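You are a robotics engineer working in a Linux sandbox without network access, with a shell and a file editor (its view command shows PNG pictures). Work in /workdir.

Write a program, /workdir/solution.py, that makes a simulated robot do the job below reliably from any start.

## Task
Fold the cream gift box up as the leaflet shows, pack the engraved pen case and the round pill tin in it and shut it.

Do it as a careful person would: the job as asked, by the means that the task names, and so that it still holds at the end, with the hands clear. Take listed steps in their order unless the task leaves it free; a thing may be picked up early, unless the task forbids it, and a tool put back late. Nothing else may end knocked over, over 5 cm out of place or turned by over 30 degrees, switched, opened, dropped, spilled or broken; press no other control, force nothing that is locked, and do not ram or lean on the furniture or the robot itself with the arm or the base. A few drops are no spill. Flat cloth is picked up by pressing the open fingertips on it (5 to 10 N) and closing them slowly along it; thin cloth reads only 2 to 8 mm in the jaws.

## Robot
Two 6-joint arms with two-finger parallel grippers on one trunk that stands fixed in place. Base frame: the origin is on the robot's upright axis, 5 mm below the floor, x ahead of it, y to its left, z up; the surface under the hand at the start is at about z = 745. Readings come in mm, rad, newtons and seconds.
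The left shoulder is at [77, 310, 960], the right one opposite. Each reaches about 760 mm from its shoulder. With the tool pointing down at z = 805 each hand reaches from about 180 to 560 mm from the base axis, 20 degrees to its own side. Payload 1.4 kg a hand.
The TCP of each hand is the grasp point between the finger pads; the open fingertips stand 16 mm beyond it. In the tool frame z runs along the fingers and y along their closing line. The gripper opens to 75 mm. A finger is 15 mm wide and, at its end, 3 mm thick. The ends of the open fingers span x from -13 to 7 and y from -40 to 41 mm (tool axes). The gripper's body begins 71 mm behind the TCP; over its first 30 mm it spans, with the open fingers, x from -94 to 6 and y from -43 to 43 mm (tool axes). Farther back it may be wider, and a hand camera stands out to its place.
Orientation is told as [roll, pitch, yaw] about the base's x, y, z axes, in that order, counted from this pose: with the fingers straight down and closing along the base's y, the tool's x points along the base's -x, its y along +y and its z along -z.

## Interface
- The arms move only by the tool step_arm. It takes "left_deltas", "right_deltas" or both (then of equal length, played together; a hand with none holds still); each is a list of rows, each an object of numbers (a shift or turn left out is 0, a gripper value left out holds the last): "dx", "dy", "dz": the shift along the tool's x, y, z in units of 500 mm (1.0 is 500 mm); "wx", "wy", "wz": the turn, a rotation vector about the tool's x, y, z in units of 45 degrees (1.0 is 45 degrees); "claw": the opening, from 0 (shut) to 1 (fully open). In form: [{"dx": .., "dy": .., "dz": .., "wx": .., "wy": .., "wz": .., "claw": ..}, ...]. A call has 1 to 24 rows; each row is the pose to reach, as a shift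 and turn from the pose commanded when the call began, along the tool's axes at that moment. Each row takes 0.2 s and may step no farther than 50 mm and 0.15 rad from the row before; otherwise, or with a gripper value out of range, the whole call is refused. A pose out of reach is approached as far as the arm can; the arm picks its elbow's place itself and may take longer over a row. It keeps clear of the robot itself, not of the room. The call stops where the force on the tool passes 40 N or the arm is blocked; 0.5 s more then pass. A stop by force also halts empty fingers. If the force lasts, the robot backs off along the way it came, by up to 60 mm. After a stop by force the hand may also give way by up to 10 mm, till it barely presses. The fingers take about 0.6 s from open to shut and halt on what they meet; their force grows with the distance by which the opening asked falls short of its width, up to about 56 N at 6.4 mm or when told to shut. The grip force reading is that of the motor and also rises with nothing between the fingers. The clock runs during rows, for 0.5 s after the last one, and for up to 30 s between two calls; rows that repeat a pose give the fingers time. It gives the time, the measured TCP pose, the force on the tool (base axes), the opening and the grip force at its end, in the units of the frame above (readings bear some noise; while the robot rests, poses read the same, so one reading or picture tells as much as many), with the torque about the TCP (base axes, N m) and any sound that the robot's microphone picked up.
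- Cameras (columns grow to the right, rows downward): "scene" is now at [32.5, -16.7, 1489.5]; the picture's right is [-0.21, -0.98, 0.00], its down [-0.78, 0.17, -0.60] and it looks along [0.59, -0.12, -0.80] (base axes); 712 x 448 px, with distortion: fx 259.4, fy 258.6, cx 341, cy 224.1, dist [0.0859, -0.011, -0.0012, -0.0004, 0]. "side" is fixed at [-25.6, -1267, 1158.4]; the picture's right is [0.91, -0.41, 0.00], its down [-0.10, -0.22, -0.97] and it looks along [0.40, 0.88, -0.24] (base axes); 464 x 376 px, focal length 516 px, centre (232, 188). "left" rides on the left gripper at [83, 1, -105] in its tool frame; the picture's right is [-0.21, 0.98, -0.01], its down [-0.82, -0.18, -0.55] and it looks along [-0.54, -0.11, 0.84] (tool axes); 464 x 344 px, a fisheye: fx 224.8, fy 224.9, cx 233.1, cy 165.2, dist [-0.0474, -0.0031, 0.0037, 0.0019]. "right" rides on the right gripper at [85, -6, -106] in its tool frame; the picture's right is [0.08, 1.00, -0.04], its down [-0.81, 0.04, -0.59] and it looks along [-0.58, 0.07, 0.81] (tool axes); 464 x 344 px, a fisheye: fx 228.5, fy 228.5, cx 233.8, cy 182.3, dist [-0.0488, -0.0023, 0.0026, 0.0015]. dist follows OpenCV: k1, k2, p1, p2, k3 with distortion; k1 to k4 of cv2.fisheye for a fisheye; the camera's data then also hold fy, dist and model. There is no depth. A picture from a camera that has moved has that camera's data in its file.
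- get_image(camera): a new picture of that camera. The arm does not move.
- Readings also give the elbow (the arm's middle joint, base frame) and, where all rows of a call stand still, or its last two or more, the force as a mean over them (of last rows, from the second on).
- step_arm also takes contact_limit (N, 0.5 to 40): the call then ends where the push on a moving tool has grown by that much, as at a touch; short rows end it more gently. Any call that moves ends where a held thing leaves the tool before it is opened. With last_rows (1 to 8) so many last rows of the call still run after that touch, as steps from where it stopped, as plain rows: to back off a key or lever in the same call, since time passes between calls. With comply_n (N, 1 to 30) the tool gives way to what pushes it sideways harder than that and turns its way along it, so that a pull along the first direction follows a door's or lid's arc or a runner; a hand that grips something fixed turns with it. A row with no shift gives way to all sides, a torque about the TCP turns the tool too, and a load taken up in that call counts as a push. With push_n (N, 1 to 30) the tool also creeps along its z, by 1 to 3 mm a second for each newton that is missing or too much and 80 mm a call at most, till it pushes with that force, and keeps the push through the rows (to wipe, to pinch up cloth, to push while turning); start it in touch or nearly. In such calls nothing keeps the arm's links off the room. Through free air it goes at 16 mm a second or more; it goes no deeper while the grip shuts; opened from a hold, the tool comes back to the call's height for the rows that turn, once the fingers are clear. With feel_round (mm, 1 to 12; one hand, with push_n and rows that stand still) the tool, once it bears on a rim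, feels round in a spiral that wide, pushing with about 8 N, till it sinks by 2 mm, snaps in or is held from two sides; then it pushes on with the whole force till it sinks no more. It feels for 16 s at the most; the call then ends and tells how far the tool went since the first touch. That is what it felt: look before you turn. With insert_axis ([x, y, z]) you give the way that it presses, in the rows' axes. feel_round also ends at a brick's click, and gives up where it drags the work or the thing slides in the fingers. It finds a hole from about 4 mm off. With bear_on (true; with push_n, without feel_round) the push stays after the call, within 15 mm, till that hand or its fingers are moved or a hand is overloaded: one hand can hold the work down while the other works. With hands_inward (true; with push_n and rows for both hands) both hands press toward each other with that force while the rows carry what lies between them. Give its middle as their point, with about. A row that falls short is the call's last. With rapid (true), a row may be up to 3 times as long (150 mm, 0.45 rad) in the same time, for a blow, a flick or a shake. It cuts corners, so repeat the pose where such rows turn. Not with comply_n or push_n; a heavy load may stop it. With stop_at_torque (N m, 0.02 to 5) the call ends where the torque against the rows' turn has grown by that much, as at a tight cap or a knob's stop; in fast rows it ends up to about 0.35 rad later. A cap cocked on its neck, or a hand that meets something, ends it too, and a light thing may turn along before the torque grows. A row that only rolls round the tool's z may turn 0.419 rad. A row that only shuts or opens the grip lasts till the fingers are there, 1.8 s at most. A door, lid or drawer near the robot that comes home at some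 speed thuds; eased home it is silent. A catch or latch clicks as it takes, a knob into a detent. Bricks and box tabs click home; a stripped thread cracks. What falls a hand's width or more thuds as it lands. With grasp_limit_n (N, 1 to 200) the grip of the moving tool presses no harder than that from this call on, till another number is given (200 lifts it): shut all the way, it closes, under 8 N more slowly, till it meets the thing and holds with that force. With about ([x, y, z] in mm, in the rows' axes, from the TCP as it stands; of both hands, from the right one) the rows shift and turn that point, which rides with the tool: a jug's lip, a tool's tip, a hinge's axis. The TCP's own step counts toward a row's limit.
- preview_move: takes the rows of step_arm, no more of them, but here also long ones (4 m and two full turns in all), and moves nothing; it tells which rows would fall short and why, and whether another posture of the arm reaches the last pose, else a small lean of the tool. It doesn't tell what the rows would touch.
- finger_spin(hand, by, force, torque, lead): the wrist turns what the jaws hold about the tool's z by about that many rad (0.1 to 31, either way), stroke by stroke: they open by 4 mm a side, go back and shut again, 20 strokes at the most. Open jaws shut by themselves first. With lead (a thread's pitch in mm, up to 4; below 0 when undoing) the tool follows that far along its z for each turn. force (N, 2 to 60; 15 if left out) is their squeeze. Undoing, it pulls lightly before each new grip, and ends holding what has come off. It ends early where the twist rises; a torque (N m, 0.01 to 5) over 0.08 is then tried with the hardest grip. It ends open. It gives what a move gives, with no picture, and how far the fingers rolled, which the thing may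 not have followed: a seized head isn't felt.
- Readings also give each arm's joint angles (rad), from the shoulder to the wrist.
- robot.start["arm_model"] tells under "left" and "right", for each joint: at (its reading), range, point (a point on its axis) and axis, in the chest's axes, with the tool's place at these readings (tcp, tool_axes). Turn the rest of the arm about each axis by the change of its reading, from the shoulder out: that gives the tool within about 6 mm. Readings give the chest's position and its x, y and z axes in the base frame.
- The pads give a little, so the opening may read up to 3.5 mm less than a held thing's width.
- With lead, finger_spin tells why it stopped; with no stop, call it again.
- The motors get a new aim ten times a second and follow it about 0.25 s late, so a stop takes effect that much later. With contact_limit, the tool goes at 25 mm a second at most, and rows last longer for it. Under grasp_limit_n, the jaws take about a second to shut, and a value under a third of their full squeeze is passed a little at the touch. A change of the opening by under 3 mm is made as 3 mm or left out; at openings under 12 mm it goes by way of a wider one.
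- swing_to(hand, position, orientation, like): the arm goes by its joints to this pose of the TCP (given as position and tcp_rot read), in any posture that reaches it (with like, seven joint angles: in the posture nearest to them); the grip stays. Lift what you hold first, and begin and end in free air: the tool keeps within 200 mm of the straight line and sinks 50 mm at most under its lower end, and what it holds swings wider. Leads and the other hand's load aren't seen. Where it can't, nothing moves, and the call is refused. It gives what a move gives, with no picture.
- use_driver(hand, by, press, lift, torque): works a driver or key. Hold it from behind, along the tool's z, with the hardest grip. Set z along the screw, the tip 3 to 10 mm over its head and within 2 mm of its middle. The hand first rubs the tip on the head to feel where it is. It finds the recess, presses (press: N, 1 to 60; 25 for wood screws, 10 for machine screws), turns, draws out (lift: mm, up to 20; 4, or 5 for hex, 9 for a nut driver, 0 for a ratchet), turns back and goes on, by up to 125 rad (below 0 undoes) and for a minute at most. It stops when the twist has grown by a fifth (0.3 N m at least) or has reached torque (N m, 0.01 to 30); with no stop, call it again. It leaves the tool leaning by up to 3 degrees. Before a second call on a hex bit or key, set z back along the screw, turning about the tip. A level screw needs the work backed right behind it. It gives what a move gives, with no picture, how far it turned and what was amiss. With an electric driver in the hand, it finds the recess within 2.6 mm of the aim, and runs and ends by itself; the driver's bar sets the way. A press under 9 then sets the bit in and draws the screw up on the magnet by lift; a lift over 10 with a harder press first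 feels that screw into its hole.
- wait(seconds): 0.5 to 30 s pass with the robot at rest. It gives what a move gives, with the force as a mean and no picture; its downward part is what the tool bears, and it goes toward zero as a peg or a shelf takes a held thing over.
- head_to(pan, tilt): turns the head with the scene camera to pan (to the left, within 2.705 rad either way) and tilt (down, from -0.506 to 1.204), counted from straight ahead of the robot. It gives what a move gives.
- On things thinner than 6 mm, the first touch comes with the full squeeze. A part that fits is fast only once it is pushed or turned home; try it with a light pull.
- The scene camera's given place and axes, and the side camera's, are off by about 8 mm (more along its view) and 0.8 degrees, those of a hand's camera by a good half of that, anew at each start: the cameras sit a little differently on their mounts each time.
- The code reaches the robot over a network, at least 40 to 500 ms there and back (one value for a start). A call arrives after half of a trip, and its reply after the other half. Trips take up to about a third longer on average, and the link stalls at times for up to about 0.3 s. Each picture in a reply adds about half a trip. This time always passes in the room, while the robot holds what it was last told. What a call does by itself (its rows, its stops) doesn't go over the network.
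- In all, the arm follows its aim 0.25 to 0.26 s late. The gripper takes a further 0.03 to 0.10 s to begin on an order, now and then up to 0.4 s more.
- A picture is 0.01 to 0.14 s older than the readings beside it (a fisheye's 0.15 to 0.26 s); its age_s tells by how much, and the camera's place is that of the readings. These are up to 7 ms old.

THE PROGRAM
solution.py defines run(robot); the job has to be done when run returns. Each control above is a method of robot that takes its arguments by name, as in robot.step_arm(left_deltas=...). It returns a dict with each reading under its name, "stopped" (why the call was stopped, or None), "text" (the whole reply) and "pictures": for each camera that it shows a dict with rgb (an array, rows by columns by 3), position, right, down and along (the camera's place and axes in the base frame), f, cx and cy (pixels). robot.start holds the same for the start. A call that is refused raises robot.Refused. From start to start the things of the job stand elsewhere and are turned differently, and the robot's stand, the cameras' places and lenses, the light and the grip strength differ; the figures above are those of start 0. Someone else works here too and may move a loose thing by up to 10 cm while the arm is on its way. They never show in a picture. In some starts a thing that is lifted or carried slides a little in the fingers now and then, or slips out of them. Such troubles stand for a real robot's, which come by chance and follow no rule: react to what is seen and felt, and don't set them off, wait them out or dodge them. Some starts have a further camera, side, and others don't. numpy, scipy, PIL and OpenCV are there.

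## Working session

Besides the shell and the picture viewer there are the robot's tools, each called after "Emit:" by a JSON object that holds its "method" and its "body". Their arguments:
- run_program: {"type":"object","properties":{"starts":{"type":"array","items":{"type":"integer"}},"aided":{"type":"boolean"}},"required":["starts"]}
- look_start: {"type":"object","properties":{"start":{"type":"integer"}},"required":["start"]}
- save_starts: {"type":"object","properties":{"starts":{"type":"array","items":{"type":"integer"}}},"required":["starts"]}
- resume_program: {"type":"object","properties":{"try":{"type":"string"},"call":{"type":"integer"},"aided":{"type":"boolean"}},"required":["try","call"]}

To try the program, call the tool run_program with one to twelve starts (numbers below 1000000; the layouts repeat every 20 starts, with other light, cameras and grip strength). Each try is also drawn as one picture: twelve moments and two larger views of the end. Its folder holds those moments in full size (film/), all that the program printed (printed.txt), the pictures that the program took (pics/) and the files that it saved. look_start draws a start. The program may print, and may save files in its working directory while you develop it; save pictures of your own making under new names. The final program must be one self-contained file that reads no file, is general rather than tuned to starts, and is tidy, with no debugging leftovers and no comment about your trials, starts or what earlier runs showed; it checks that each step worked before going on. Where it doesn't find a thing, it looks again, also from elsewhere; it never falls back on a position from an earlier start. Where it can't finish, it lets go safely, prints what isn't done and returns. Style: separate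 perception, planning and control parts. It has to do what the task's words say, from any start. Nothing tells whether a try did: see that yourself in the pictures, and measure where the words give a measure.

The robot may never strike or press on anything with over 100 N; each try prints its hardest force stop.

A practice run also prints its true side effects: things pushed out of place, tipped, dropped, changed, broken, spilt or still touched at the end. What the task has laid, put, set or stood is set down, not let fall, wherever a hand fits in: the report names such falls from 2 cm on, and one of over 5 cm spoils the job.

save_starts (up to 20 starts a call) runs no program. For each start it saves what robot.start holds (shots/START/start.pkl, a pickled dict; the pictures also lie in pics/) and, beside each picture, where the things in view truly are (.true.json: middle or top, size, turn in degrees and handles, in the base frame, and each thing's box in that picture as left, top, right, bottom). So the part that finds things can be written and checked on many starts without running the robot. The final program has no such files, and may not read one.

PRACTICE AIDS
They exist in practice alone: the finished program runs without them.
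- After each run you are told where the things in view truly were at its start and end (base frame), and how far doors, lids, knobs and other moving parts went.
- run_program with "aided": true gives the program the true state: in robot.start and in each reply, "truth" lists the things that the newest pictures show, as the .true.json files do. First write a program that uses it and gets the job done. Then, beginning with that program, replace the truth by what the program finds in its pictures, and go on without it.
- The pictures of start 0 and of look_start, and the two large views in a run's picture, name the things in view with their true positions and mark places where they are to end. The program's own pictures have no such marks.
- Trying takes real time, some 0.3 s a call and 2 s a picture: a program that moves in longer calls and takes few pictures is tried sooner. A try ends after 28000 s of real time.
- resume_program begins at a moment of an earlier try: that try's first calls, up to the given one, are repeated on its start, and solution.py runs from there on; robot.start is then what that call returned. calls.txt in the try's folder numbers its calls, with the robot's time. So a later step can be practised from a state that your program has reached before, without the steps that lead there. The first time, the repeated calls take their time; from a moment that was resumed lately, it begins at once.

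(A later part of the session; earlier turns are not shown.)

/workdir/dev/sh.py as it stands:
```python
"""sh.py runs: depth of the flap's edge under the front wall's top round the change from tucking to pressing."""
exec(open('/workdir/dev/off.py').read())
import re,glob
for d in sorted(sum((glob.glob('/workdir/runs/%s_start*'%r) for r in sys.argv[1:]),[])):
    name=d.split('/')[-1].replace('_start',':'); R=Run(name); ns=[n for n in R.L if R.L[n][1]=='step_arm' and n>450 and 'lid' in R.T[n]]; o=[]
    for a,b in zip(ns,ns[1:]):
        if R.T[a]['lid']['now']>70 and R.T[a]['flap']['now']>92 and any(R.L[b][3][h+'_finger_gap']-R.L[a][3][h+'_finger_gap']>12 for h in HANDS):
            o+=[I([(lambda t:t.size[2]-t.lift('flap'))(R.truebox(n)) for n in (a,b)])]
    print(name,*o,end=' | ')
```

Emit:
{"method": "run_program", "body": {"starts": [1007,2309,3412,4514,5619,6717,7800,8902,9103,10205], "aided": true}}

```text
start 1007: the program ran to its end; ended at 1626 s after 723 calls; force stops 0; side effects: round pill tin was let fall 2 cm into its place; picture: runs/082_start1007/film.png
truly, at the start (base frame, mm): cream gift box middle [360.0, 168.0, 750.0], turned 171.0 degrees; engraved pen case middle [490.0, -247.0, 759.0], turned 24.0 degrees; cream gift box inside top [360.0, 166.0, 752.0], turned 171.0 degrees; round pill tin middle [209.0, 352.0, 759.0], turned 171.0 degrees; cream gift box right front ear middle [262.0, 291.0, 750.0], turned to -0.0 degrees (shut 90.0, open 0.0); cream gift box wall top middle [383.0, 305.0, 750.0], turned to -0.0 degrees (shut 90.0, open 0.0); cream gift box front wall middle [378.0, 275.0, 750.0], turned to -0.0 degrees (shut 90.0, open 0.0); cream gift box inner wall middle [387.0, 334.0, 750.0], turned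 to -0.0 degrees (shut 90.0, open 0.0); cream gift box right side middle [245.0, 186.0, 750.0], turned to 0.0 degrees (shut 90.0, open 0.0); cream gift box left front ear middle [493.0, 253.0, 750.0], turned to -0.0 degrees (shut 90.0, open 0.0); cream gift box left side middle [476.0, 149.0, 750.0], turned to 0.0 degrees (shut 90.0, open 0.0); cream gift box right back ear middle [228.0, 80.0, 750.0], turned to 0.0 degrees (shut 90.0, open 0.0); cream gift box back wall middle [343.0, 60.0, 750.0], turned to -0.0 degrees (shut 90.0, open 0.0); cream gift box lid flap middle [310.0, -139.0, 750.0], turned to 0.0 degrees (shut 90.0, open 0.0); cream gift box left back ear middle [458.0, 43.0, 750.0], turned to 0.0 degrees (shut 90.0, open 0.0); cream gift box leaflet middle [675.0, 161.0, 882.0], turned -86.0 degrees
truly, at the end (base frame, mm): cream gift box middle [409.0, 99.0, 750.0], turned -179.0 degrees; engraved pen case middle [408.0, 60.0, 762.0], turned 0.0 degrees; cream gift box inside top [409.0, 97.0, 752.0], turned -179.0 degrees; round pill tin middle [415.0, 119.0, 762.0], turned -128.0 degrees; cream gift box wall top middle [408.0, 177.0, 805.0], turned to 81.5 degrees (shut 90.0, open 0.0); cream gift box front wall middle [408.0, 180.0, 778.0], turned to 89.5 degrees (shut 90.0, open 0.0); cream gift box inner wall middle [408.0, 173.0, 779.0], turned to 97.7 degrees (shut 90.0, open 0.0); cream gift box right front ear middle [346.0, 176.0, 778.0], turned to 89.6 degrees (shut 90.0, open 0.0); cream gift box lid flap middle [408.0, 169.0, 775.0], turned to 85.4 degrees (shut 90.0, open 0.0); cream gift box left front ear middle [469.0, 177.0, 777.0], turned to 89.6 degrees (shut 90.0, open 0.0)
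truly, parts that move: cream gift box right front ear turns from 90 (shut) to 0 (open) degrees: -0 at the start, -16.8 to 156.4 on the way, 89.6 at the end; cream gift box wall top turns from 90 (shut) to 0 (open) degrees: -0 at the start, -0.2 to 101 on the way, 81.5 at the end; cream gift box front wall turns from 90 (shut) to 0 (open) degrees: -0 at the start, -1.1 to 91.2 on the way, 89.5 at the end; cream gift box inner wall turns from 90 (shut) to 0 (open) degrees: -0 at the start, -0 to 110 on the way, 97.7 at the end; cream gift box right side turns from 90 (shut) to 0 (open) degrees: 0 at the start, 0 to 143.7 on the way, 89.6 at the end; cream gift box left front ear turns from 90 (shut) to 0 (open) degrees: -0 at the start, -6.9 to 157.5 on the way, 89.6 at the end; cream gift box left side turns from 90 (shut) to 0 (open) degrees: 0 at the start, 0 to 138 on the way, 91.3 at the end; cream gift box right back ear turns from 90 (shut) to 0 (open) degrees: 0 at the start, -20.8 to 157.2 on the way, 89.5 at the end

start 2309: the program ran to its end; ended at 1790 s after 790 calls; force stops 0; side effects: none; picture: runs/082_start2309/film.png
truly, at the start (base frame, mm): cream gift box middle [342.0, 102.0, 733.0], turned 169.0 degrees; engraved pen case middle [246.0, -369.0, 741.0], turned 124.0 degrees; cream gift box inside top [341.0, 100.0, 734.0], turned 169.0 degrees; round pill tin middle [495.0, 483.0, 741.0], turned 54.0 degrees; cream gift box lid flap middle [282.0, -216.0, 733.0], turned to 0.0 degrees (shut 90.0, open 0.0); cream gift box left lid wing middle [404.0, -137.0, 733.0], turned to 0.0 degrees (shut 90.0, open 0.0); cream gift box right front ear middle [248.0, 232.0, 733.0], turned to -0.0 degrees (shut 90.0,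 open 0.0); cream gift box inner wall middle [374.0, 271.0, 733.0], turned to -0.0 degrees (shut 90.0, open 0.0); cream gift box lid middle [301.0, -114.0, 733.0], turned to 0.0 degrees (shut 90.0, open 0.0); cream gift box wall top middle [368.0, 242.0, 733.0], turned to -0.0 degrees (shut 90.0, open 0.0); cream gift box front wall middle [363.0, 213.0, 733.0], turned to -0.0 degrees (shut 90.0, open 0.0); cream gift box right lid wing middle [196.0, -98.0, 733.0], turned to 0.0 degrees (shut 90.0, open 0.0)
truly, at the end (base frame, mm): cream gift box middle [370.0, 72.0, 733.0], turned 180.0 degrees; engraved pen case middle [364.0, 33.0, 744.0], turned 180.0 degrees; cream gift box inside top [370.0, 70.0, 734.0], turned 180.0 degrees; round pill tin middle [369.0, 104.0, 744.0], turned 23.0 degrees; cream gift box wall top middle [370.0, 155.0, 786.0], turned to 80.9 degrees (shut 90.0, open 0.0)
truly, parts that move: cream gift box lid flap turns from 90 (shut) to 0 (open) degrees: 0 at the start, 0 to 111 on the way, 85.3 at the end; cream gift box left lid wing turns from 90 (shut) to 0 (open) degrees: 0 at the start, 0 to 169.4 on the way, 97 at the end; cream gift box right front ear turns from 90 (shut) to 0 (open) degrees: -0 at the start, -17.2 to 157.3 on the way, 89.6 at the end; cream gift box inner wall turns from 90 (shut) to 0 (open) degrees: -0 at the start, -0 to 101.1 on the way, 98.2 at the end; cream gift box lid turns from 90 (shut) to 0 (open) degrees: 0 at the start, -2.3 to 94.5 on the way, 94.5 at the end; cream gift box wall top turns from 90 (shut) to 0 (open) degrees: -0 at the start, -0.2 to 100.7 on the way, 80.9 at the end; cream gift box front wall turns from 90 (shut) to 0 (open) degrees: -0 at the start, -0.1 to 90.7 on the way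, 89.5 at the end; cream gift box right lid wing turns from 90 (shut) to 0 (open) degrees: 0 at the start, 0 to 171.2 on the way, 97.3 at the end

start 3412: the program ran to its end; ended at 1530 s after 636 calls; force stops 0; side effects: none; picture: runs/082_start3412/film.png
truly, at the start (base frame, mm): cream gift box middle [352.0, 49.0, 737.0], turned 152.0 degrees; engraved pen case middle [470.0, -336.0, 745.0], turned 19.0 degrees; cream gift box inside top [351.0, 47.0, 738.0], turned 152.0 degrees; round pill tin middle [461.0, 439.0, 745.0], turned 37.0 degrees; cream gift box right front ear middle [305.0, 205.0, 737.0], turned to -0.0 degrees (shut 90.0, open 0.0); cream gift box front wall middle [406.0, 150.0, 737.0], turned to -0.0 degrees (shut 90.0, open 0.0); cream gift box wall top middle [419.0, 173.0, 737.0], turned to -0.0 degrees (shut 90.0, open 0.0); cream gift box inner wall middle [431.0, 196.0, 737.0], turned to 0.0 degrees (shut 90.0, open 0.0); cream gift box right side middle [250.0, 104.0, 737.0], turned to 0.0 degrees (shut 90.0, open 0.0); cream gift box left front ear middle [508.0, 96.0, 737.0], turned to -0.0 degrees (shut 90.0, open 0.0); cream gift box left side middle [453.0, -6.0, 737.0], turned to 0.0 degrees (shut 90.0, open 0.0); cream gift box right back ear middle [196.0, 3.0, 737.0], turned to 0.0 degrees (shut 90.0, open 0.0); cream gift box back wall middle [297.0, -52.0, 737.0], turned to -0.0 degrees (shut 90.0, open 0.0); cream gift box lid flap middle [196.0, -241.0, 737.0], turned to 0.0 degrees (shut 90.0, open 0.0); cream gift box left lid wing middle [337.0, -201.0, 737.0], turned to 0.0 degrees (shut 90.0, open 0.0); cream gift box left back ear middle [399.0, -106.0, 737.0], turned to 0.0 degrees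 (shut 90.0, open 0.0)
truly, at the end (base frame, mm): cream gift box middle [374.0, 60.0, 737.0], turned -180.0 degrees; engraved pen case middle [373.0, 16.0, 748.0], turned 1.0 degrees; cream gift box inside top [374.0, 58.0, 738.0], turned -180.0 degrees; round pill tin middle [370.0, 90.0, 748.0], turned 37.0 degrees; cream gift box wall top middle [374.0, 148.0, 784.0], turned to 81.1 degrees (shut 90.0, open 0.0)
truly, parts that move: cream gift box right front ear turns from 90 (shut) to 0 (open) degrees: -0 at the start, -18.8 to 156.3 on the way, 89.6 at the end; cream gift box front wall turns from 90 (shut) to 0 (open) degrees: -0 at the start, -1.1 to 90.7 on the way, 89.5 at the end; cream gift box wall top turns from 90 (shut) to 0 (open) degrees: -0 at the start, -1.5 to 97.8 on the way, 81.1 at the end; cream gift box inner wall turns from 90 (shut) to 0 (open) degrees: 0 at the start, 0 to 110 on the way, 98 at the end; cream gift box right side turns from 90 (shut) to 0 (open) degrees: 0 at the start, 0 to 144.1 on the way, 89.5 at the end; cream gift box left front ear turns from 90 (shut) to 0 (open) degrees: -0 at the start, -13.2 to 156.9 on the way, 89.6 at the end; cream gift box left side turns from 90 (shut) to 0 (open) degrees: 0 at the start, 0 to 140.7 on the way, 89.5 at the end; cream gift box right back ear turns from 90 (shut) to 0 (open) degrees: 0 at the start, -22.8 to 157.1 on the way, 89.9 at the end

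start 4514: the program ran to its end; ended at 1062 s after 473 calls; force stops 0; side effects: gift box front is still touched; gift box inner is still touched; picture: runs/082_start4514/film.png
truly, at the start (base frame, mm): cream gift box middle [332.0, -74.0, 740.0], turned 173.0 degrees; engraved pen case middle [255.0, -479.0, 749.0], turned 144.0 degrees; cream gift box inside top [332.0, -76.0, 742.0], turned 173.0 degrees; round pill tin middle [364.0, 266.0, 749.0], turned -85.0 degrees; cream gift box lid middle [302.0, -305.0, 740.0], turned to 0.0 degrees (shut 90.0, open 0.0); cream gift box left lid wing middle [418.0, -323.0, 740.0], turned to 0.0 degrees (shut 90.0, open 0.0); cream gift box back wall middle [317.0, -192.0, 740.0], turned to -0.0 degrees (shut 90.0, open 0.0); cream gift box left back ear middle [443.0, -208.0, 740.0], turned to 0.0 degrees (shut 90.0, open 0.0); cream gift box lid flap middle [288.0, -413.0, 740.0], turned to 0.0 degrees (shut 90.0, open 0.0); cream gift box right front ear middle [222.0, 64.0, 740.0], turned to -0.0 degrees (shut 90.0, open 0.0); cream gift box right lid wing middle [186.0, -293.0, 740.0], turned to 0.0 degrees (shut 90.0, open 0.0); cream gift box front wall middle [347.0, 44.0, 740.0], turned to -0.0 degrees (shut 90.0, open 0.0); cream gift box wall top middle [351.0, 71.0, 740.0], turned to -0.0 degrees (shut 90.0, open 0.0); cream gift box inner wall middle [354.0, 97.0, 740.0], turned to 0.0 degrees (shut 90.0, open 0.0); cream gift box right back ear middle [191.0, -175.0, 740.0], turned to 0.0 degrees (shut 90.0, open 0.0); cream gift box right side middle [206.0, -58.0, 740.0], turned to 0.0 degrees (shut 90.0, open 0.0)
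truly, at the end (base frame, mm): cream gift box middle [429.0, 381.0, 1041.0], turned -164.0 degrees; engraved pen case middle [255.0, -479.0, 749.0], turned 144.0 degrees; cream gift box inside top [430.0, 379.0, 1040.0], turned -164.0 degrees; round pill tin middle [364.0, 266.0, 749.0], turned -85.0 degrees; cream gift box front wall middle [391.0, 420.0, 1144.0], turned to 27.1 degrees (shut 90.0, open 0.0); cream gift box inner wall middle [393.0, 404.0, 1154.0], turned to 112.2 degrees (shut 90.0, open 0.0); cream gift box wall top middle [386.0, 417.0, 1170.0], turned to 36.4 degrees (shut 90.0, open 0.0); cream gift box right front ear middle [332.0, 376.0, 1112.0], turned to 92.3 degrees (shut 90.0, open 0.0); cream gift box left front ear middle [472.0, 415.0, 1148.0], turned to 92.3 degrees (shut 90.0, open 0.0); cream gift box right side middle [333.0, 333.0, 1027.0], turned to 84.6 degrees (shut 90.0, open 0.0); cream gift box left side middle [531.0, 388.0, 1077.0], turned to 83.5 degrees (shut 90.0, open 0.0); cream gift box right back ear middle [389.0, 299.0, 955.0], turned to 87.0 degrees (shut 90.0, open 0.0); cream gift box left back ear middle [537.0, 340.0, 994.0], turned to 86.7 degrees (shut 90.0, open 0.0); cream gift box back wall middle [468.0, 332.0, 940.0], turned to -0.8 degrees (shut 90.0, open 0.0); cream gift box lid middle [508.0, 272.0, 852.0], turned to 10.4 degrees (shut 90.0, open 0.0); cream gift box right lid wing middle [399.0, 240.0, 821.0], turned to 0.4 degrees (shut 90.0, open 0.0)
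truly, parts that move: cream gift box lid turns from 90 (shut) to 0 (open) degrees: 0 at the start, -0.1 to 10.4 on the way, 10.4 at the end; cream gift box left lid wing turns from 90 (shut) to 0 (open) degrees: 0 at the start, 0 to 0.1 on the way, 0.1 at the end; cream gift box back wall turns from 90 (shut) to 0 (open) degrees: -0 at the start, -1 to 8.6 on the way, -0.8 at the end; cream gift box left back ear turns from 90 (shut) to 0 (open) degrees: 0 at the start, -14.1 to 156.1 on the way, 86.7 at the end; cream gift box lid flap turns from 90 (shut) to 0 (open) degrees: 0 at the start, 0 to 11.4 on the way, 11.4 at the end; cream gift box right front ear turns from 90 (shut) to 0 (open) degrees: -0 at the start, -20.7 to 156.4 on the way, 92.3 at the end; cream gift box right lid wing turns from 90 (shut) to 0 (open) degrees: 0 at the start, 0 to 0.4 on the way, 0.4 at the end; cream gift box front wall turns from 90 (shut) to 0 (open) degrees: -0 at the start, -0.3 to 91.2 on the way, 27.1 at the end

start 5619: the program ran to its end; ended at 2099 s after 796 calls; force stops 0; side effects: none; picture: runs/082_start5619/film.png
truly, at the start (base frame, mm): cream gift box middle [307.0, -66.0, 751.0], turned 171.0 degrees; engraved pen case middle [408.0, -514.0, 760.0], turned -177.0 degrees; cream gift box inside top [307.0, -67.0, 753.0], turned 171.0 degrees; round pill tin middle [299.0, 316.0, 759.0], turned 135.0 degrees; cream gift box front wall middle [323.0, 43.0, 751.0], turned to -0.0 degrees (shut 90.0, open 0.0); cream gift box wall top middle [328.0, 72.0, 751.0], turned to -0.0 degrees (shut 90.0, open 0.0); cream gift box right front ear middle [201.0, 61.0, 751.0], turned to -0.0 degrees (shut 90.0, open 0.0); cream gift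 box inner wall middle [332.0, 101.0, 751.0], turned to -0.0 degrees (shut 90.0, open 0.0); cream gift box lid middle [275.0, -277.0, 751.0], turned to 0.0 degrees (shut 90.0, open 0.0); cream gift box right side middle [184.0, -47.0, 751.0], turned to 0.0 degrees (shut 90.0, open 0.0); cream gift box back wall middle [290.0, -174.0, 751.0], turned to -0.0 degrees (shut 90.0, open 0.0); cream gift box left lid wing middle [386.0, -298.0, 751.0], turned to 0.0 degrees (shut 90.0, open 0.0); cream gift box lid flap middle [260.0, -376.0, 751.0], turned to 0.0 degrees (shut 90.0, open 0.0); cream gift box right lid wing middle [162.0, -264.0, 751.0], turned to 0.0 degrees (shut 90.0, open 0.0); cream gift box left back ear middle [413.0, -192.0, 751.0], turned to 0.0 degrees (shut 90.0, open 0.0); cream gift box left front ear middle [445.0, 24.0, 751.0], turned to -0.0 degrees (shut 90.0, open 0.0)
truly, at the end (base frame, mm): cream gift box middle [371.0, 67.0, 751.0], turned -180.0 degrees; engraved pen case middle [364.0, 25.0, 763.0], turned 180.0 degrees; cream gift box inside top [371.0, 65.0, 753.0], turned -180.0 degrees; round pill tin middle [369.0, 97.0, 762.0], turned 134.0 degrees; cream gift box leaflet middle [600.0, -234.0, 882.0], turned -92.0 degrees; cream gift box wall top middle [371.0, 147.0, 804.0], turned to 80.7 degrees (shut 90.0, open 0.0); cream gift box front wall middle [371.0, 150.0, 777.0], turned to 89.5 degrees (shut 90.0, open 0.0); cream gift box inner wall middle [371.0, 143.0, 779.0], turned to 98.4 degrees (shut 90.0, open 0.0); cream gift box left front ear middle [438.0, 147.0, 776.0], turned to 89.6 degrees (shut 90.0, open 0.0); cream gift box lid flap middle [371.0, 139.0, 775.0], turned to 85.2 degrees (shut 90.0, open 0.0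)
truly, parts that move: cream gift box front wall turns from 90 (shut) to 0 (open) degrees: -0 at the start, -0.4 to 91.1 on the way, 89.5 at the end; cream gift box wall top turns from 90 (shut) to 0 (open) degrees: -0 at the start, -0.3 to 104.8 on the way, 80.7 at the end; cream gift box right front ear turns from 90 (shut) to 0 (open) degrees: -0 at the start, -13.5 to 156.8 on the way, 89.6 at the end; cream gift box inner wall turns from 90 (shut) to 0 (open) degrees: -0 at the start, -0 to 108.3 on the way, 98.4 at the end; cream gift box lid turns from 90 (shut) to 0 (open) degrees: 0 at the start, -2.4 to 94.6 on the way, 94.6 at the end; cream gift box right side turns from 90 (shut) to 0 (open) degrees: 0 at the start, 0 to 142.5 on the way, 89.6 at the end; cream gift box back wall turns from 90 (shut) to 0 (open) degrees: -0 at the start, -0.8 to 90.5 on the way, 87.8 at the end; cream gift box left lid wing turns from 90 (shut) to 0 (open) degrees: 0 at the start, 0 to 171.5 on the way, 99.2 at the end

start 6717: the program ran to its end; ended at 1730 s after 728 calls; force stops 0; side effects: none; picture: runs/082_start6717/film.png
truly, at the start (base frame, mm): cream gift box middle [424.0, 104.0, 737.0], turned 24.0 degrees; engraved pen case middle [435.0, -277.0, 746.0], turned -1.0 degrees; cream gift box inside top [423.0, 106.0, 739.0], turned 24.0 degrees; round pill tin middle [569.0, 345.0, 746.0], turned -81.0 degrees; cream gift box left front ear middle [351.0, -51.0, 737.0], turned to -0.0 degrees (shut 90.0, open 0.0); cream gift box left side middle [305.0, 51.0, 737.0], turned to 0.0 degrees (shut 90.0, open 0.0); cream gift box wall top middle [481.0, -24.0, 737.0], turned to -0.0 degrees (shut 90.0, open 0.0); cream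 gift box inner wall middle [493.0, -51.0, 737.0], turned to -0.0 degrees (shut 90.0, open 0.0); cream gift box front wall middle [469.0, 3.0, 737.0], turned to -0.0 degrees (shut 90.0, open 0.0); cream gift box lid flap middle [294.0, 394.0, 737.0], turned to 0.0 degrees (shut 90.0, open 0.0); cream gift box left back ear middle [261.0, 152.0, 737.0], turned to 0.0 degrees (shut 90.0, open 0.0); cream gift box lid middle [336.0, 302.0, 737.0], turned to -0.0 degrees (shut 90.0, open 0.0); cream gift box left lid wing middle [225.0, 256.0, 737.0], turned to 0.0 degrees (shut 90.0, open 0.0); cream gift box right lid wing middle [443.0, 354.0, 737.0], turned to 0.0 degrees (shut 90.0, open 0.0); cream gift box right front ear middle [588.0, 56.0, 737.0], turned to -0.0 degrees (shut 90.0, open 0.0); cream gift box back wall middle [379.0, 205.0, 737.0], turned to -0.0 degrees (shut 90.0, open 0.0)
truly, at the end (base frame, mm): cream gift box middle [395.0, -91.0, 737.0], turned 3.0 degrees; engraved pen case middle [389.0, -57.0, 749.0], turned 3.0 degrees; cream gift box inside top [395.0, -89.0, 739.0], turned 3.0 degrees; round pill tin middle [393.0, -111.0, 749.0], turned -138.0 degrees; cream gift box wall top middle [399.0, -172.0, 791.0], turned to 81.1 degrees (shut 90.0, open 0.0); cream gift box front wall middle [399.0, -175.0, 764.0], turned to 89.5 degrees (shut 90.0, open 0.0); cream gift box inner wall middle [399.0, -168.0, 765.0], turned to 98.0 degrees (shut 90.0, open 0.0); cream gift box left front ear middle [327.0, -175.0, 764.0], turned to 89.6 degrees (shut 90.0, open 0.0); cream gift box lid flap middle [399.0, -164.0, 762.0], turned to 86.7 degrees (shut 90.0, open 0.0); cream gift box right front ear middle [471.0, -168.0, 764.0], turned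 to 89.6 degrees (shut 90.0, open 0.0)
truly, parts that move: cream gift box left front ear turns from 90 (shut) to 0 (open) degrees: -0 at the start, -23.2 to 157.1 on the way, 89.6 at the end; cream gift box left side turns from 90 (shut) to 0 (open) degrees: 0 at the start, 0 to 144.5 on the way, 89.5 at the end; cream gift box wall top turns from 90 (shut) to 0 (open) degrees: -0 at the start, -0.6 to 106.3 on the way, 81.1 at the end; cream gift box inner wall turns from 90 (shut) to 0 (open) degrees: -0 at the start, -0 to 99.5 on the way, 98 at the end; cream gift box front wall turns from 90 (shut) to 0 (open) degrees: -0 at the start, -0.7 to 91.3 on the way, 89.5 at the end; cream gift box lid flap turns from 90 (shut) to 0 (open) degrees: 0 at the start, 0 to 109.2 on the way, 86.7 at the end; cream gift box left back ear turns from 90 (shut) to 0 (open) degrees: 0 at the start, -23.1 to 156.6 on the way, 89.6 at the end; cream gift box lid turns from 90 (shut) to 0 (open) degrees: -0 at the start, -1.9 to 93.3 on the way, 93.3 at the end

start 7800: the program ran to its end; ended at 1723 s after 735 calls; force stops 1, the hardest at 40 N; side effects: none; picture: runs/082_start7800/film.png
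truly, at the start (base frame, mm): cream gift box middle [425.0, 37.0, 747.0], turned 162.0 degrees; engraved pen case middle [437.0, -503.0, 755.0], turned -163.0 degrees; cream gift box inside top [424.0, 35.0, 748.0], turned 162.0 degrees; round pill tin middle [598.0, 295.0, 755.0], turned -169.0 degrees; cream gift box lid flap middle [317.0, -300.0, 747.0], turned to 0.0 degrees (shut 90.0, open 0.0); cream gift box right front ear middle [339.0, 193.0, 747.0], turned to -0.0 degrees (shut 90.0, open 0.0); cream gift box lid middle [351.0, -193.0, 747.0], turned to 0.0 degrees (shut 90.0, open 0.0); cream gift box inner wall middle [481.0, 212.0, 747.0], turned to -0.0 degrees (shut 90.0, open 0.0); cream gift box right lid wing middle [236.0, -159.0, 747.0], turned to 0.0 degrees (shut 90.0, open 0.0); cream gift box wall top middle [472.0, 183.0, 747.0], turned to -0.0 degrees (shut 90.0, open 0.0); cream gift box left lid wing middle [464.0, -232.0, 747.0], turned to 0.0 degrees (shut 90.0, open 0.0); cream gift box front wall middle [463.0, 154.0, 747.0], turned to -0.0 degrees (shut 90.0, open 0.0); cream gift box right side middle [301.0, 76.0, 747.0], turned to 0.0 degrees (shut 90.0, open 0.0)
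truly, at the end (base frame, mm): cream gift box middle [406.0, 82.0, 747.0], turned -174.0 degrees; engraved pen case middle [407.0, 39.0, 758.0], turned -175.0 degrees; cream gift box inside top [406.0, 80.0, 748.0], turned -174.0 degrees; round pill tin middle [400.0, 114.0, 758.0], turned 107.0 degrees; cream gift box wall top middle [396.0, 174.0, 803.0], turned to 80.5 degrees (shut 90.0, open 0.0); cream gift box front wall middle [396.0, 177.0, 775.0], turned to 89.6 degrees (shut 90.0, open 0.0); cream gift box inner wall middle [397.0, 170.0, 776.0], turned to 98.7 degrees (shut 90.0, open 0.0); cream gift box left front ear middle [467.0, 181.0, 775.0], turned to 89.6 degrees (shut 90.0, open 0.0); cream gift box lid flap middle [397.0, 166.0, 772.0], turned to 87.1 degrees (shut 90.0, open 0.0); cream gift box right front ear middle [325.0, 166.0, 775.0], turned to 89.6 degrees (shut 90.0, open 0.0)
truly, parts that move: cream gift box lid flap turns from 90 (shut) to 0 (open) degrees: 0 at the start, 0 to 108 on the way, 87.1 at the end; cream gift box right front ear turns from 90 (shut) to 0 (open) degrees: -0 at the start, -27.9 to 156.8 on the way, 89.6 at the end; cream gift box lid turns from 90 (shut) to 0 (open) degrees: 0 at the start, -1.9 to 92.9 on the way, 92.9 at the end; cream gift box inner wall turns from 90 (shut) to 0 (open) degrees: -0 at the start, -0 to 110.4 on the way, 98.7 at the end; cream gift box right lid wing turns from 90 (shut) to 0 (open) degrees: 0 at the start, 0 to 169.7 on the way, 96.7 at the end; cream gift box wall top turns from 90 (shut) to 0 (open) degrees: -0 at the start, -0.2 to 97.9 on the way, 80.5 at the end; cream gift box left lid wing turns from 90 (shut) to 0 (open) degrees: 0 at the start, 0 to 172 on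 the way, 97 at the end; cream gift box front wall turns from 90 (shut) to 0 (open) degrees: -0 at the start, -1.8 to 90.6 on the way, 89.6 at the end

start 8902: the program ran to its end; ended at 1752 s after 704 calls; force stops 0; side effects: none; picture: runs/082_start8902/film.png
truly, at the start (base frame, mm): cream gift box middle [381.0, 112.0, 740.0], turned -168.0 degrees; engraved pen case middle [459.0, -290.0, 749.0], turned 173.0 degrees; cream gift box inside top [381.0, 110.0, 742.0], turned -168.0 degrees; round pill tin middle [393.0, 386.0, 748.0], turned 4.0 degrees; cream gift box wall top middle [354.0, 241.0, 740.0], turned to -0.0 degrees (shut 90.0, open 0.0); cream gift box right lid wing middle [313.0, -114.0, 740.0], turned to 0.0 degrees (shut 90.0, open 0.0); cream gift box inner wall middle [349.0, 267.0, 740.0], turned to 0.0 degrees (shut 90.0, open 0.0); cream gift box front wall middle [360.0, 215.0, 740.0], turned to -0.0 degrees (shut 90.0, open 0.0); cream gift box right back ear middle [283.0, -15.0, 740.0], turned to 0.0 degrees (shut 90.0, open 0.0); cream gift box right front ear middle [240.0, 193.0, 740.0], turned to -0.0 degrees (shut 90.0, open 0.0); cream gift box lid middle [422.0, -89.0, 740.0], turned to 0.0 degrees (shut 90.0, open 0.0); cream gift box back wall middle [402.0, 9.0, 740.0], turned to -0.0 degrees (shut 90.0, open 0.0); cream gift box lid flap middle [441.0, -182.0, 740.0], turned to 0.0 degrees (shut 90.0, open 0.0); cream gift box right side middle [262.0, 88.0, 740.0], turned to 0.0 degrees (shut 90.0, open 0.0); cream gift box left front ear middle [478.0, 242.0, 740.0], turned to -0.0 degrees (shut 90.0, open 0.0); cream gift box left lid wing middle [532.0, -70.0, 740.0], turned to 0.0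 degrees (shut 90.0, open 0.0)
truly, at the end (base frame, mm): cream gift box middle [371.0, 85.0, 740.0], turned -173.0 degrees; engraved pen case middle [371.0, 47.0, 752.0], turned -173.0 degrees; cream gift box inside top [371.0, 84.0, 742.0], turned -173.0 degrees; round pill tin middle [366.0, 114.0, 751.0], turned 11.0 degrees; cream gift box wall top middle [362.0, 163.0, 787.0], turned to 81.3 degrees (shut 90.0, open 0.0); cream gift box left front ear middle [430.0, 171.0, 764.0], turned to 89.6 degrees (shut 90.0, open 0.0); cream gift box front wall middle [362.0, 166.0, 764.0], turned to 89.5 degrees (shut 90.0, open 0.0); cream gift box inner wall middle [363.0, 159.0, 765.0], turned to 97.8 degrees (shut 90.0, open 0.0); cream gift box lid flap middle [363.0, 155.0, 761.0], turned to 84.7 degrees (shut 90.0, open 0.0); cream gift box right front ear middle [294.0, 155.0, 764.0], turned to 89.6 degrees (shut 90.0, open 0.0)
truly, parts that move: cream gift box wall top turns from 90 (shut) to 0 (open) degrees: -0 at the start, -0.7 to 104.4 on the way, 81.3 at the end; cream gift box right lid wing turns from 90 (shut) to 0 (open) degrees: 0 at the start, 0 to 172 on the way, 97.9 at the end; cream gift box inner wall turns from 90 (shut) to 0 (open) degrees: 0 at the start, 0 to 109.3 on the way, 97.8 at the end; cream gift box front wall turns from 90 (shut) to 0 (open) degrees: -0 at the start, -1.4 to 91 on the way, 89.5 at the end; cream gift box right back ear turns from 90 (shut) to 0 (open) degrees: 0 at the start, -16.1 to 156.9 on the way, 89.9 at the end; cream gift box right front ear turns from 90 (shut) to 0 (open) degrees: -0 at the start, -16.2 to 156.7 on the way, 89.6 at the end; cream gift box lid turns from 90 (shut) to 0 (open) degrees: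 0 at the start, -2.1 to 94.9 on the way, 94.9 at the end; cream gift box back wall turns from 90 (shut) to 0 (open) degrees: -0 at the start, -0.7 to 90.5 on the way, 87.5 at the end

start 9103: the program ran to its end; ended at 1475 s after 661 calls; force stops 0; side effects: none; picture: runs/082_start9103/film.png
truly, at the start (base frame, mm): cream gift box middle [450.0, -80.0, 746.0], turned -157.0 degrees; engraved pen case middle [426.0, -457.0, 754.0], turned 108.0 degrees; cream gift box inside top [451.0, -81.0, 747.0], turned -157.0 degrees; round pill tin middle [548.0, 293.0, 755.0], turned 129.0 degrees; cream gift box right lid wing middle [442.0, -349.0, 746.0], turned to 0.0 degrees (shut 90.0, open 0.0); cream gift box inner wall middle [378.0, 91.0, 746.0], turned to -0.0 degrees (shut 90.0, open 0.0); cream gift box right back ear middle [385.0, -239.0, 746.0], turned to 0.0 degrees (shut 90.0, open 0.0); cream gift box wall top middle [390.0, 63.0, 746.0], turned to -0.0 degrees (shut 90.0, open 0.0)
truly, at the end (base frame, mm): cream gift box middle [379.0, 65.0, 746.0], turned 179.0 degrees; engraved pen case middle [375.0, 21.0, 757.0], turned 179.0 degrees; cream gift box inside top [379.0, 64.0, 747.0], turned 179.0 degrees; round pill tin middle [374.0, 97.0, 758.0], turned 128.0 degrees; cream gift box wall top middle [379.0, 158.0, 802.0], turned to 80.8 degrees (shut 90.0, open 0.0); cream gift box front wall middle [379.0, 161.0, 774.0], turned to 89.6 degrees (shut 90.0, open 0.0); cream gift box inner wall middle [379.0, 154.0, 775.0], turned to 98.4 degrees (shut 90.0, open 0.0); cream gift box left front ear middle [445.0, 157.0, 774.0], turned to 89.6 degrees (shut 90.0, open 0.0); cream gift box lid flap middle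 [379.0, 151.0, 772.0], turned to 88.4 degrees (shut 90.0, open 0.0); cream gift box right front ear middle [314.0, 159.0, 774.0], turned to 89.6 degrees (shut 90.0, open 0.0)
truly, parts that move: cream gift box right lid wing turns from 90 (shut) to 0 (open) degrees: 0 at the start, 0 to 165.5 on the way, 94.7 at the end; cream gift box inner wall turns from 90 (shut) to 0 (open) degrees: -0 at the start, -0 to 106.2 on the way, 98.4 at the end; cream gift box right back ear turns from 90 (shut) to 0 (open) degrees: 0 at the start, -26.2 to 156.5 on the way, 89.8 at the end; cream gift box wall top turns from 90 (shut) to 0 (open) degrees: -0 at the start, -0.3 to 100.4 on the way, 80.8 at the end; cream gift box lid turns from 90 (shut) to 0 (open) degrees: 0 at the start, -0.1 to 91.9 on the way, 91.9 at the end; cream gift box lid flap turns from 90 (shut) to 0 (open) degrees: 0 at the start, 0 to 112.9 on the way, 88.4 at the end; cream gift box back wall turns from 90 (shut) to 0 (open) degrees: -0 at the start, -1.9 to 90.4 on the way, 90.2 at the end; cream gift box front wall turns from 90 (shut) to 0 (open) degrees: -0 at the start, -0.6 to 90.7 on the way, 89.6 at the end

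start 10205: the program ran to its end; ended at 1723 s after 740 calls; force stops 0; side effects: none; picture: runs/082_start10205/film.png
truly, at the start (base frame, mm): cream gift box middle [483.0, 115.0, 744.0], turned -178.0 degrees; engraved pen case middle [570.0, -352.0, 753.0], turned -76.0 degrees; cream gift box inside top [483.0, 113.0, 746.0], turned -178.0 degrees; round pill tin middle [433.0, 456.0, 753.0], turned 110.0 degrees; cream gift box right front ear middle [358.0, 225.0, 744.0], turned to -0.0 degrees (shut 90.0, open 0.0); cream gift box right side middle [361.0, 112.0, 744.0], turned to 0.0 degrees (shut 90.0, open 0.0); cream gift box wall top middle [479.0, 258.0, 744.0], turned to -0.0 degrees (shut 90.0, open 0.0); cream gift box front wall middle [480.0, 229.0, 744.0], turned to -0.0 degrees (shut 90.0, open 0.0); cream gift box inner wall middle [478.0, 287.0, 744.0], turned to -0.0 degrees (shut 90.0, open 0.0); cream gift box lid flap middle [492.0, -212.0, 744.0], turned to 0.0 degrees (shut 90.0, open 0.0); cream gift box right back ear middle [364.0, -2.0, 744.0], turned to 0.0 degrees (shut 90.0, open 0.0); cream gift box right lid wing middle [377.0, -114.0, 744.0], turned to 0.0 degrees (shut 90.0, open 0.0); cream gift box left front ear middle [602.0, 232.0, 744.0], turned to -0.0 degrees (shut 90.0, open 0.0); cream gift box back wall middle [486.0, 1.0, 744.0], turned to -0.0 degrees (shut 90.0, open 0.0); cream gift box left side middle [605.0, 118.0, 744.0], turned to 0.0 degrees (shut 90.0, open 0.0); cream gift box lid middle [489.0, -108.0, 744.0], turned to 0.0 degrees (shut 90.0, open 0.0)
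truly, at the end (base frame, mm): cream gift box middle [396.0, 102.0, 744.0], turned 177.0 degrees; engraved pen case middle [400.0, 62.0, 756.0], turned -3.0 degrees; cream gift box inside top [396.0, 100.0, 746.0], turned 177.0 degrees; round pill tin middle [394.0, 133.0, 756.0], turned 50.0 degrees; cream gift box wall top middle [401.0, 186.0, 796.0], turned to 80.7 degrees (shut 90.0, open 0.0); cream gift box front wall middle [401.0, 190.0, 770.0], turned to 89.5 degrees (shut 90.0, open 0.0); cream gift box inner wall middle [401.0, 183.0, 771.0], turned to 98.5 degrees (shut 90.0, open 0.0); cream gift box right front ear middle [334.0, 190.0, 770.0], turned to 89.6 degrees (shut 90.0, open 0.0); cream gift box lid flap middle [401.0, 178.0, 768.0], turned to 85.2 degrees (shut 90.0, open 0.0); cream gift box left front ear middle [467.0, 183.0, 769.0], turned to 89.6 degrees (shut 90.0, open 0.0)
truly, parts that move: cream gift box right front ear turns from 90 (shut) to 0 (open) degrees: -0 at the start, -20.6 to 156.9 on the way, 89.6 at the end; cream gift box right side turns from 90 (shut) to 0 (open) degrees: 0 at the start, 0 to 143.6 on the way, 89.6 at the end; cream gift box wall top turns from 90 (shut) to 0 (open) degrees: -0 at the start, -1.1 to 105.8 on the way, 80.7 at the end; cream gift box front wall turns from 90 (shut) to 0 (open) degrees: -0 at the start, -0.8 to 91.4 on the way, 89.5 at the end; cream gift box inner wall turns from 90 (shut) to 0 (open) degrees: -0 at the start, -0 to 109.2 on the way, 98.5 at the end; cream gift box lid flap turns from 90 (shut) to 0 (open) degrees: 0 at the start, 0 to 105.5 on the way, 85.2 at the end; cream gift box right back ear turns from 90 (shut) to 0 (open) degrees: 0 at the start, -20.6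 to 156 on the way, 89.5 at the end; cream gift box right lid wing turns from 90 (shut) to 0 (open) degrees: 0 at the start, 0 to 166.7 on the way, 94.6 at the end
```

```bash
cd /workdir/dev && bash odd 10; python ck.py 082 | cut -c1-140; python sh.py 082
```

```text
== 082_start1007
cal [180 164 54 ] [366 170 741] -9 98565665999899999985856885987 #112 see case [1 -1] see tin [1 0] 
[rais:s+>drag346,72,-18] -> at 354,103,-14 #148
[crease_top>none] crease_top l4/25 -> front=35^45~38 top=56^101 inner=8^18 #407
fold:w- r23/20 -> base=-24 s-=89 w-=97^172 poserr[0.1 6.7] #606
level r24 -> base=0 back=28 #615
fold:flap r24/19 -> base=-27 flap=59^107~62 poserr[-0.1 9 ] #639
level r24 -> base=0 #648
The box is folded, packed and shut t=1626 cpu=91 moves 6 lifts 6
== 082_start2309
STOP#31(out of reach) cal [178 173 53 ] [340 95 732] -12 7997999698657867977897998857 #111 see case [-0 -4] see tin [3 3] 
rais:s+ r25/24 -> s+=12 #149
rais:s+ r25/24 -> s+=83^141 #180
<pen case>368,27> see case/r [1 -6] STOP#707(the thing is not between the fingers) STOP#707(the thing is not between the fingers) see case NO see case [-5 7] -> #717
<pen case>368,27> see case/r [1 -9] see case [3 0] -> #733
The box is folded, packed and shut t=1790 cpu=99 moves 8 lifts 6
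== 082_start3412
cal [184 182 46] [356 46 734] -28 75699884557664987686865857668 #103 see case [3 -1] see tin [-2 4] 
lift:inner l15 -> inner=11^29 #309
lift:inner l13 -> inner=18^41~13 #325
The box is folded, packed and shut t=1530 cpu=76 moves 1 lifts 7
== 082_start4514
STOP#70(out of reach) STOP#71(out of reach) STOP#72(out of reach) cal [208 190 48] [338 -71 739] -7 7685777798988998983958879587 #116 see case [4 -3] see tin [-1 4] 
[rais:s+>drag328,-32,-12] -> #150
curl_inner l21/22 -> front=32^91~38 top=12^80~30 inner=117~12 lid=10~0 flap=11~0 s+=92~3 be+=87~-16 w+=0~79 s-=92~1 be-=87~-40 w-=0~47 poserr[265.1 94.7] at 705,478,-34 misfit[26.8 5.6] #469
[crease_top>none] Stopped because there is no room for the hands t=1062 cpu=69 moves 5 lifts 3
== 082_start5619
cal [195 167 52] [306 -69 744] -9 65976796875799957546896985967 #106 see case [-1 -0] see tin [4 2] 
[turn:be->446,223,-22] -> s-=82 poserr[2.9 -0.8] #297
turn:be- l25/25 -> s-=85 be-=89^156 poserr[3.2 -0.6] #319
lift:inner l19 -> inner=9^25 poserr[2.6 -0.9] #336
[crease_top>393,221,-22] <pill tin>270,390> see tin/l [4 2] see tin [3 5] -> #375
-> front=45~39 s-=82~77 poserr[3.9 -0.3] #389
[crease_top>382,172,-10] -> top=0~4 poserr[2.5 -0.7] #400
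curl_inner l20/14 (heard: click, click #446) -> front=90 top=81^98 inner=98^108 s+=89 fe+=90^100~86 s-=89 poserr[3 -0] #454
lift:w+ r5 -> w+=15^35 poserr[3.2 -0.1] #474
[lift:w->338,176,-11] -> poserr[3 0.1] #486
[lift:w->324,243,12] -> poserr[3.2 0.9] #499
lift:w- l18 -> w-=17^37 poserr[3 0.7] #517
lift:flap r25 -> flap=16^37 poserr[3.3 0.2] #535
[raise_back>324,244,6] -> poserr[3 0.9] #548
[fold:w+>318,247,5] -> poserr[3.1 1.6] #597
[fold:w+>477,218,-43] -> poserr[3.8 0.2] #609
fold:w+ r20/24 -> back=27 w+=100^172 poserr[2.9 0.4] #634
[fold:w->460,232,-12] -> poserr[3.7 -0.1] #645
fold:w- r23/22 -> w-=98^171 poserr[3.6 -0.2] #670
fold:flap r25/25 -> back=30 flap=56^100~64 poserr[3.5 0.3] #694
[put_:pen case>396,83,-26] -> poserr[2.9 -0.2] #706
put_:pen case r24 put_:pill tin l25 [shut>375,60,0] -> poserr[2.6 -0.7] #719
shut r25/25 see case [-1 -0] <pen case>373,28> see case/r [3 -2] see case [3 2] -> poserr[2.5 -0.8] #736
see tin [3 3] <pill tin>373,91> see tin/l [5 1] see tin [4 3] -> flap=56~60 poserr[2.4 -0.7] #753
The box is folded, packed and shut t=2098 cpu=106 moves 12 lifts 6
== 082_start6717
STOP#29(out of reach) STOP#31(out of reach) cal [207 168 53] [423 106 737] 205 7565556984478466868958466769 #114 see case [0 -5] see tin [10 -1] 
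crease_top r4/25 -> front=32^46~35 top=59^106~55 fe-=83~95 #397
fold:w- l25/22 -> back=26 w-=99^172 poserr[0.2 -2.6] #605
fold:flap l25/25 -> flap=56^102~61 poserr[-0.4 -3 ] #627
put_:pen case r24 put_:pill tin l19 [shut>401,-87,183] <pen case>445,-460> see case/r [0 -1] see case [-2 -5] -> poserr[-0.5 -3 ] #640
-> poserr[-0.1 -2.9] #654
shut l24/25 see case [-2 -5] <pen case>395,-54> see case/r [2 -3] see case [10 2] -> poserr[-0.2 -2.9] #670
see tin [8 -1] <pill tin>398,-117> see tin/l [6 -3] see tin [-3 -4] -> poserr[-0.3 -2.9] #687
see case [10 2] see tin [-3 -4] shut l24/25 -> back=89 lid=93 flap=87^109 s-=90~95 #717
-> poserr[-0.5 -2.5] #728
The box is folded, packed and shut t=1730 cpu=105 moves 6 lifts 6
== 082_start7800
cal [204 190 55] [414 41 744] -17 75446458595659546998654675635 #106 see case [-2 4] see tin [1 1] 
rais:s- l23/25 -> s-=86^146 fe-=-12^0~0 be-=-12^0~0 #158
lift:s+ l25 STOP#183(6 (left): the held thing ) -> s+=3 at 364,78,-6 #192
lift:s+ l25 STOP#205(15 (left): the force on t) -> s+=4^14 at 343,80,-4 #214
lift:s+ l25 -> s+=18^40 #234
[crease_top>none] crease_top l2/25 -> front=35^46~38 top=55^98~50 #415
The box is folded, packed and shut t=1723 cpu=86 moves 6 lifts 8
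== 082_start8902
cal [196 163 46] [378 111 738] 12 99957776888796668767896899967 #104 see case [6 0] see tin [-5 2] 
turn:be- l25/25 STOP#306(out of reach) STOP#307(out of reach) STOP#308(out of reach) STOP#309(out of reach) -> be-=-4 at 367,96,6 #317
turn:be- l20/25 STOP#321(out of reach) STOP#322(out of reach) STOP#323(out of reach) -> be-=-4 #332
turn:be- l15/25 STOP#336(out of reach) STOP#337(out of reach) STOP#338(out of reach) STOP#339(out of reach) -> be-=-4 #347
turn:be- l14/25 -> be-=89^157 #367
The box is folded, packed and shut t=1751 cpu=88 moves 3 lifts 6
== 082_start9103
cal [188 191 55] [447 -85 744] 22 96768589979799877977687857688 #104 see case [1 -2] see tin [3 1] 
[lift:s+>364,84,10] <pen case>375,-565> see case/r [3 -4] see case [4 -2] -> #171
[crease_top>none] crease_top l4/25 -> front=34^45 top=56^100~52 #388
fold:w+ r20/16 -> lid=4~0 w+=96^171~99 poserr[-1.4 -2.3] #535
fold:w- r8/14 -> w-=95^166 poserr[-2 -2.1] #564
The box is folded, packed and shut t=1475 cpu=83 moves 3 lifts 6
== 082_start10205
cal [192 175 51] [494 118 739] 2 96786669899989789899787987977 #104 see case [3 5] see tin [-2 -1] 
lift:inner l18 -> inner=10^28~7 #326
lift:inner l18 -> inner=16^38~12 #343
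see tin [-2 -1] <pill tin>409,135> see tin/l [-0 -1] STOP#673(the thing is not between the fingers) STOP#673(the thing is not between the fingers) see tin NO see tin [-4 1] -> #683
The box is folded, packed and shut t=1722 cpu=90 moves 5 lifts 7
082:1007 [] 71:11.5 70:5.9 . . 71:6.0 76:6.0 78:6.0 . . 78:7.1 79:7.1 79:5.8 . . 80:6.0 80:5.9!! 80:7.1 .
082:10205 ['59^106'] 86:20.3 70:10.7 71:6.0 71:5.9 . 72:6.0 74:6.0 80:5.9!! 81:7.1
082:2309 ['56^101~52'] 96:25.2 78:7.2 79:5.9 . . 80:5.9!! 81:7.0 .
082:3412 ['54^98~28'] 97:23.8 84:18.6 78:16.4 74:14.3 70:5.9 73:6.0 80:5.9 .!! 81:7.0 .
082:4514 ['56^102'] 
082:5619 ['58^105~52'] 96:25.4 80:17.0 72:5.9 . . 77:5.9 80:5.9!! 81:7.1 .
082:6717 ['59^106~55'] 82:18.6 80:7.1 81:5.9!! 81:7.1 .
082:7800 [] 92:23.5 73:13.1 70:5.9 . . 71:5.9 75:6.0 79:6.0 80:5.9 . 80:7.1!! . .
082:8902 ['58^104'] 96:23.8 74:13.4 71:5.9 71:6.0 71:5.9 74:5.9 79:6.0 80:6.0 80:5.9!! 81:7.1 .
082:9103 [] 97:26.5 90:22.3 86:20.9 86:20.5 74:6.0 79:5.9 80:5.9!! 81:7.2 .
082:1007 | 082:10205 | 082:2309 | 082:3412 | 082:4514 | 082:5619 | 082:6717 | 082:7800 | 082:8902 | 082:9103 27,52 | 
```

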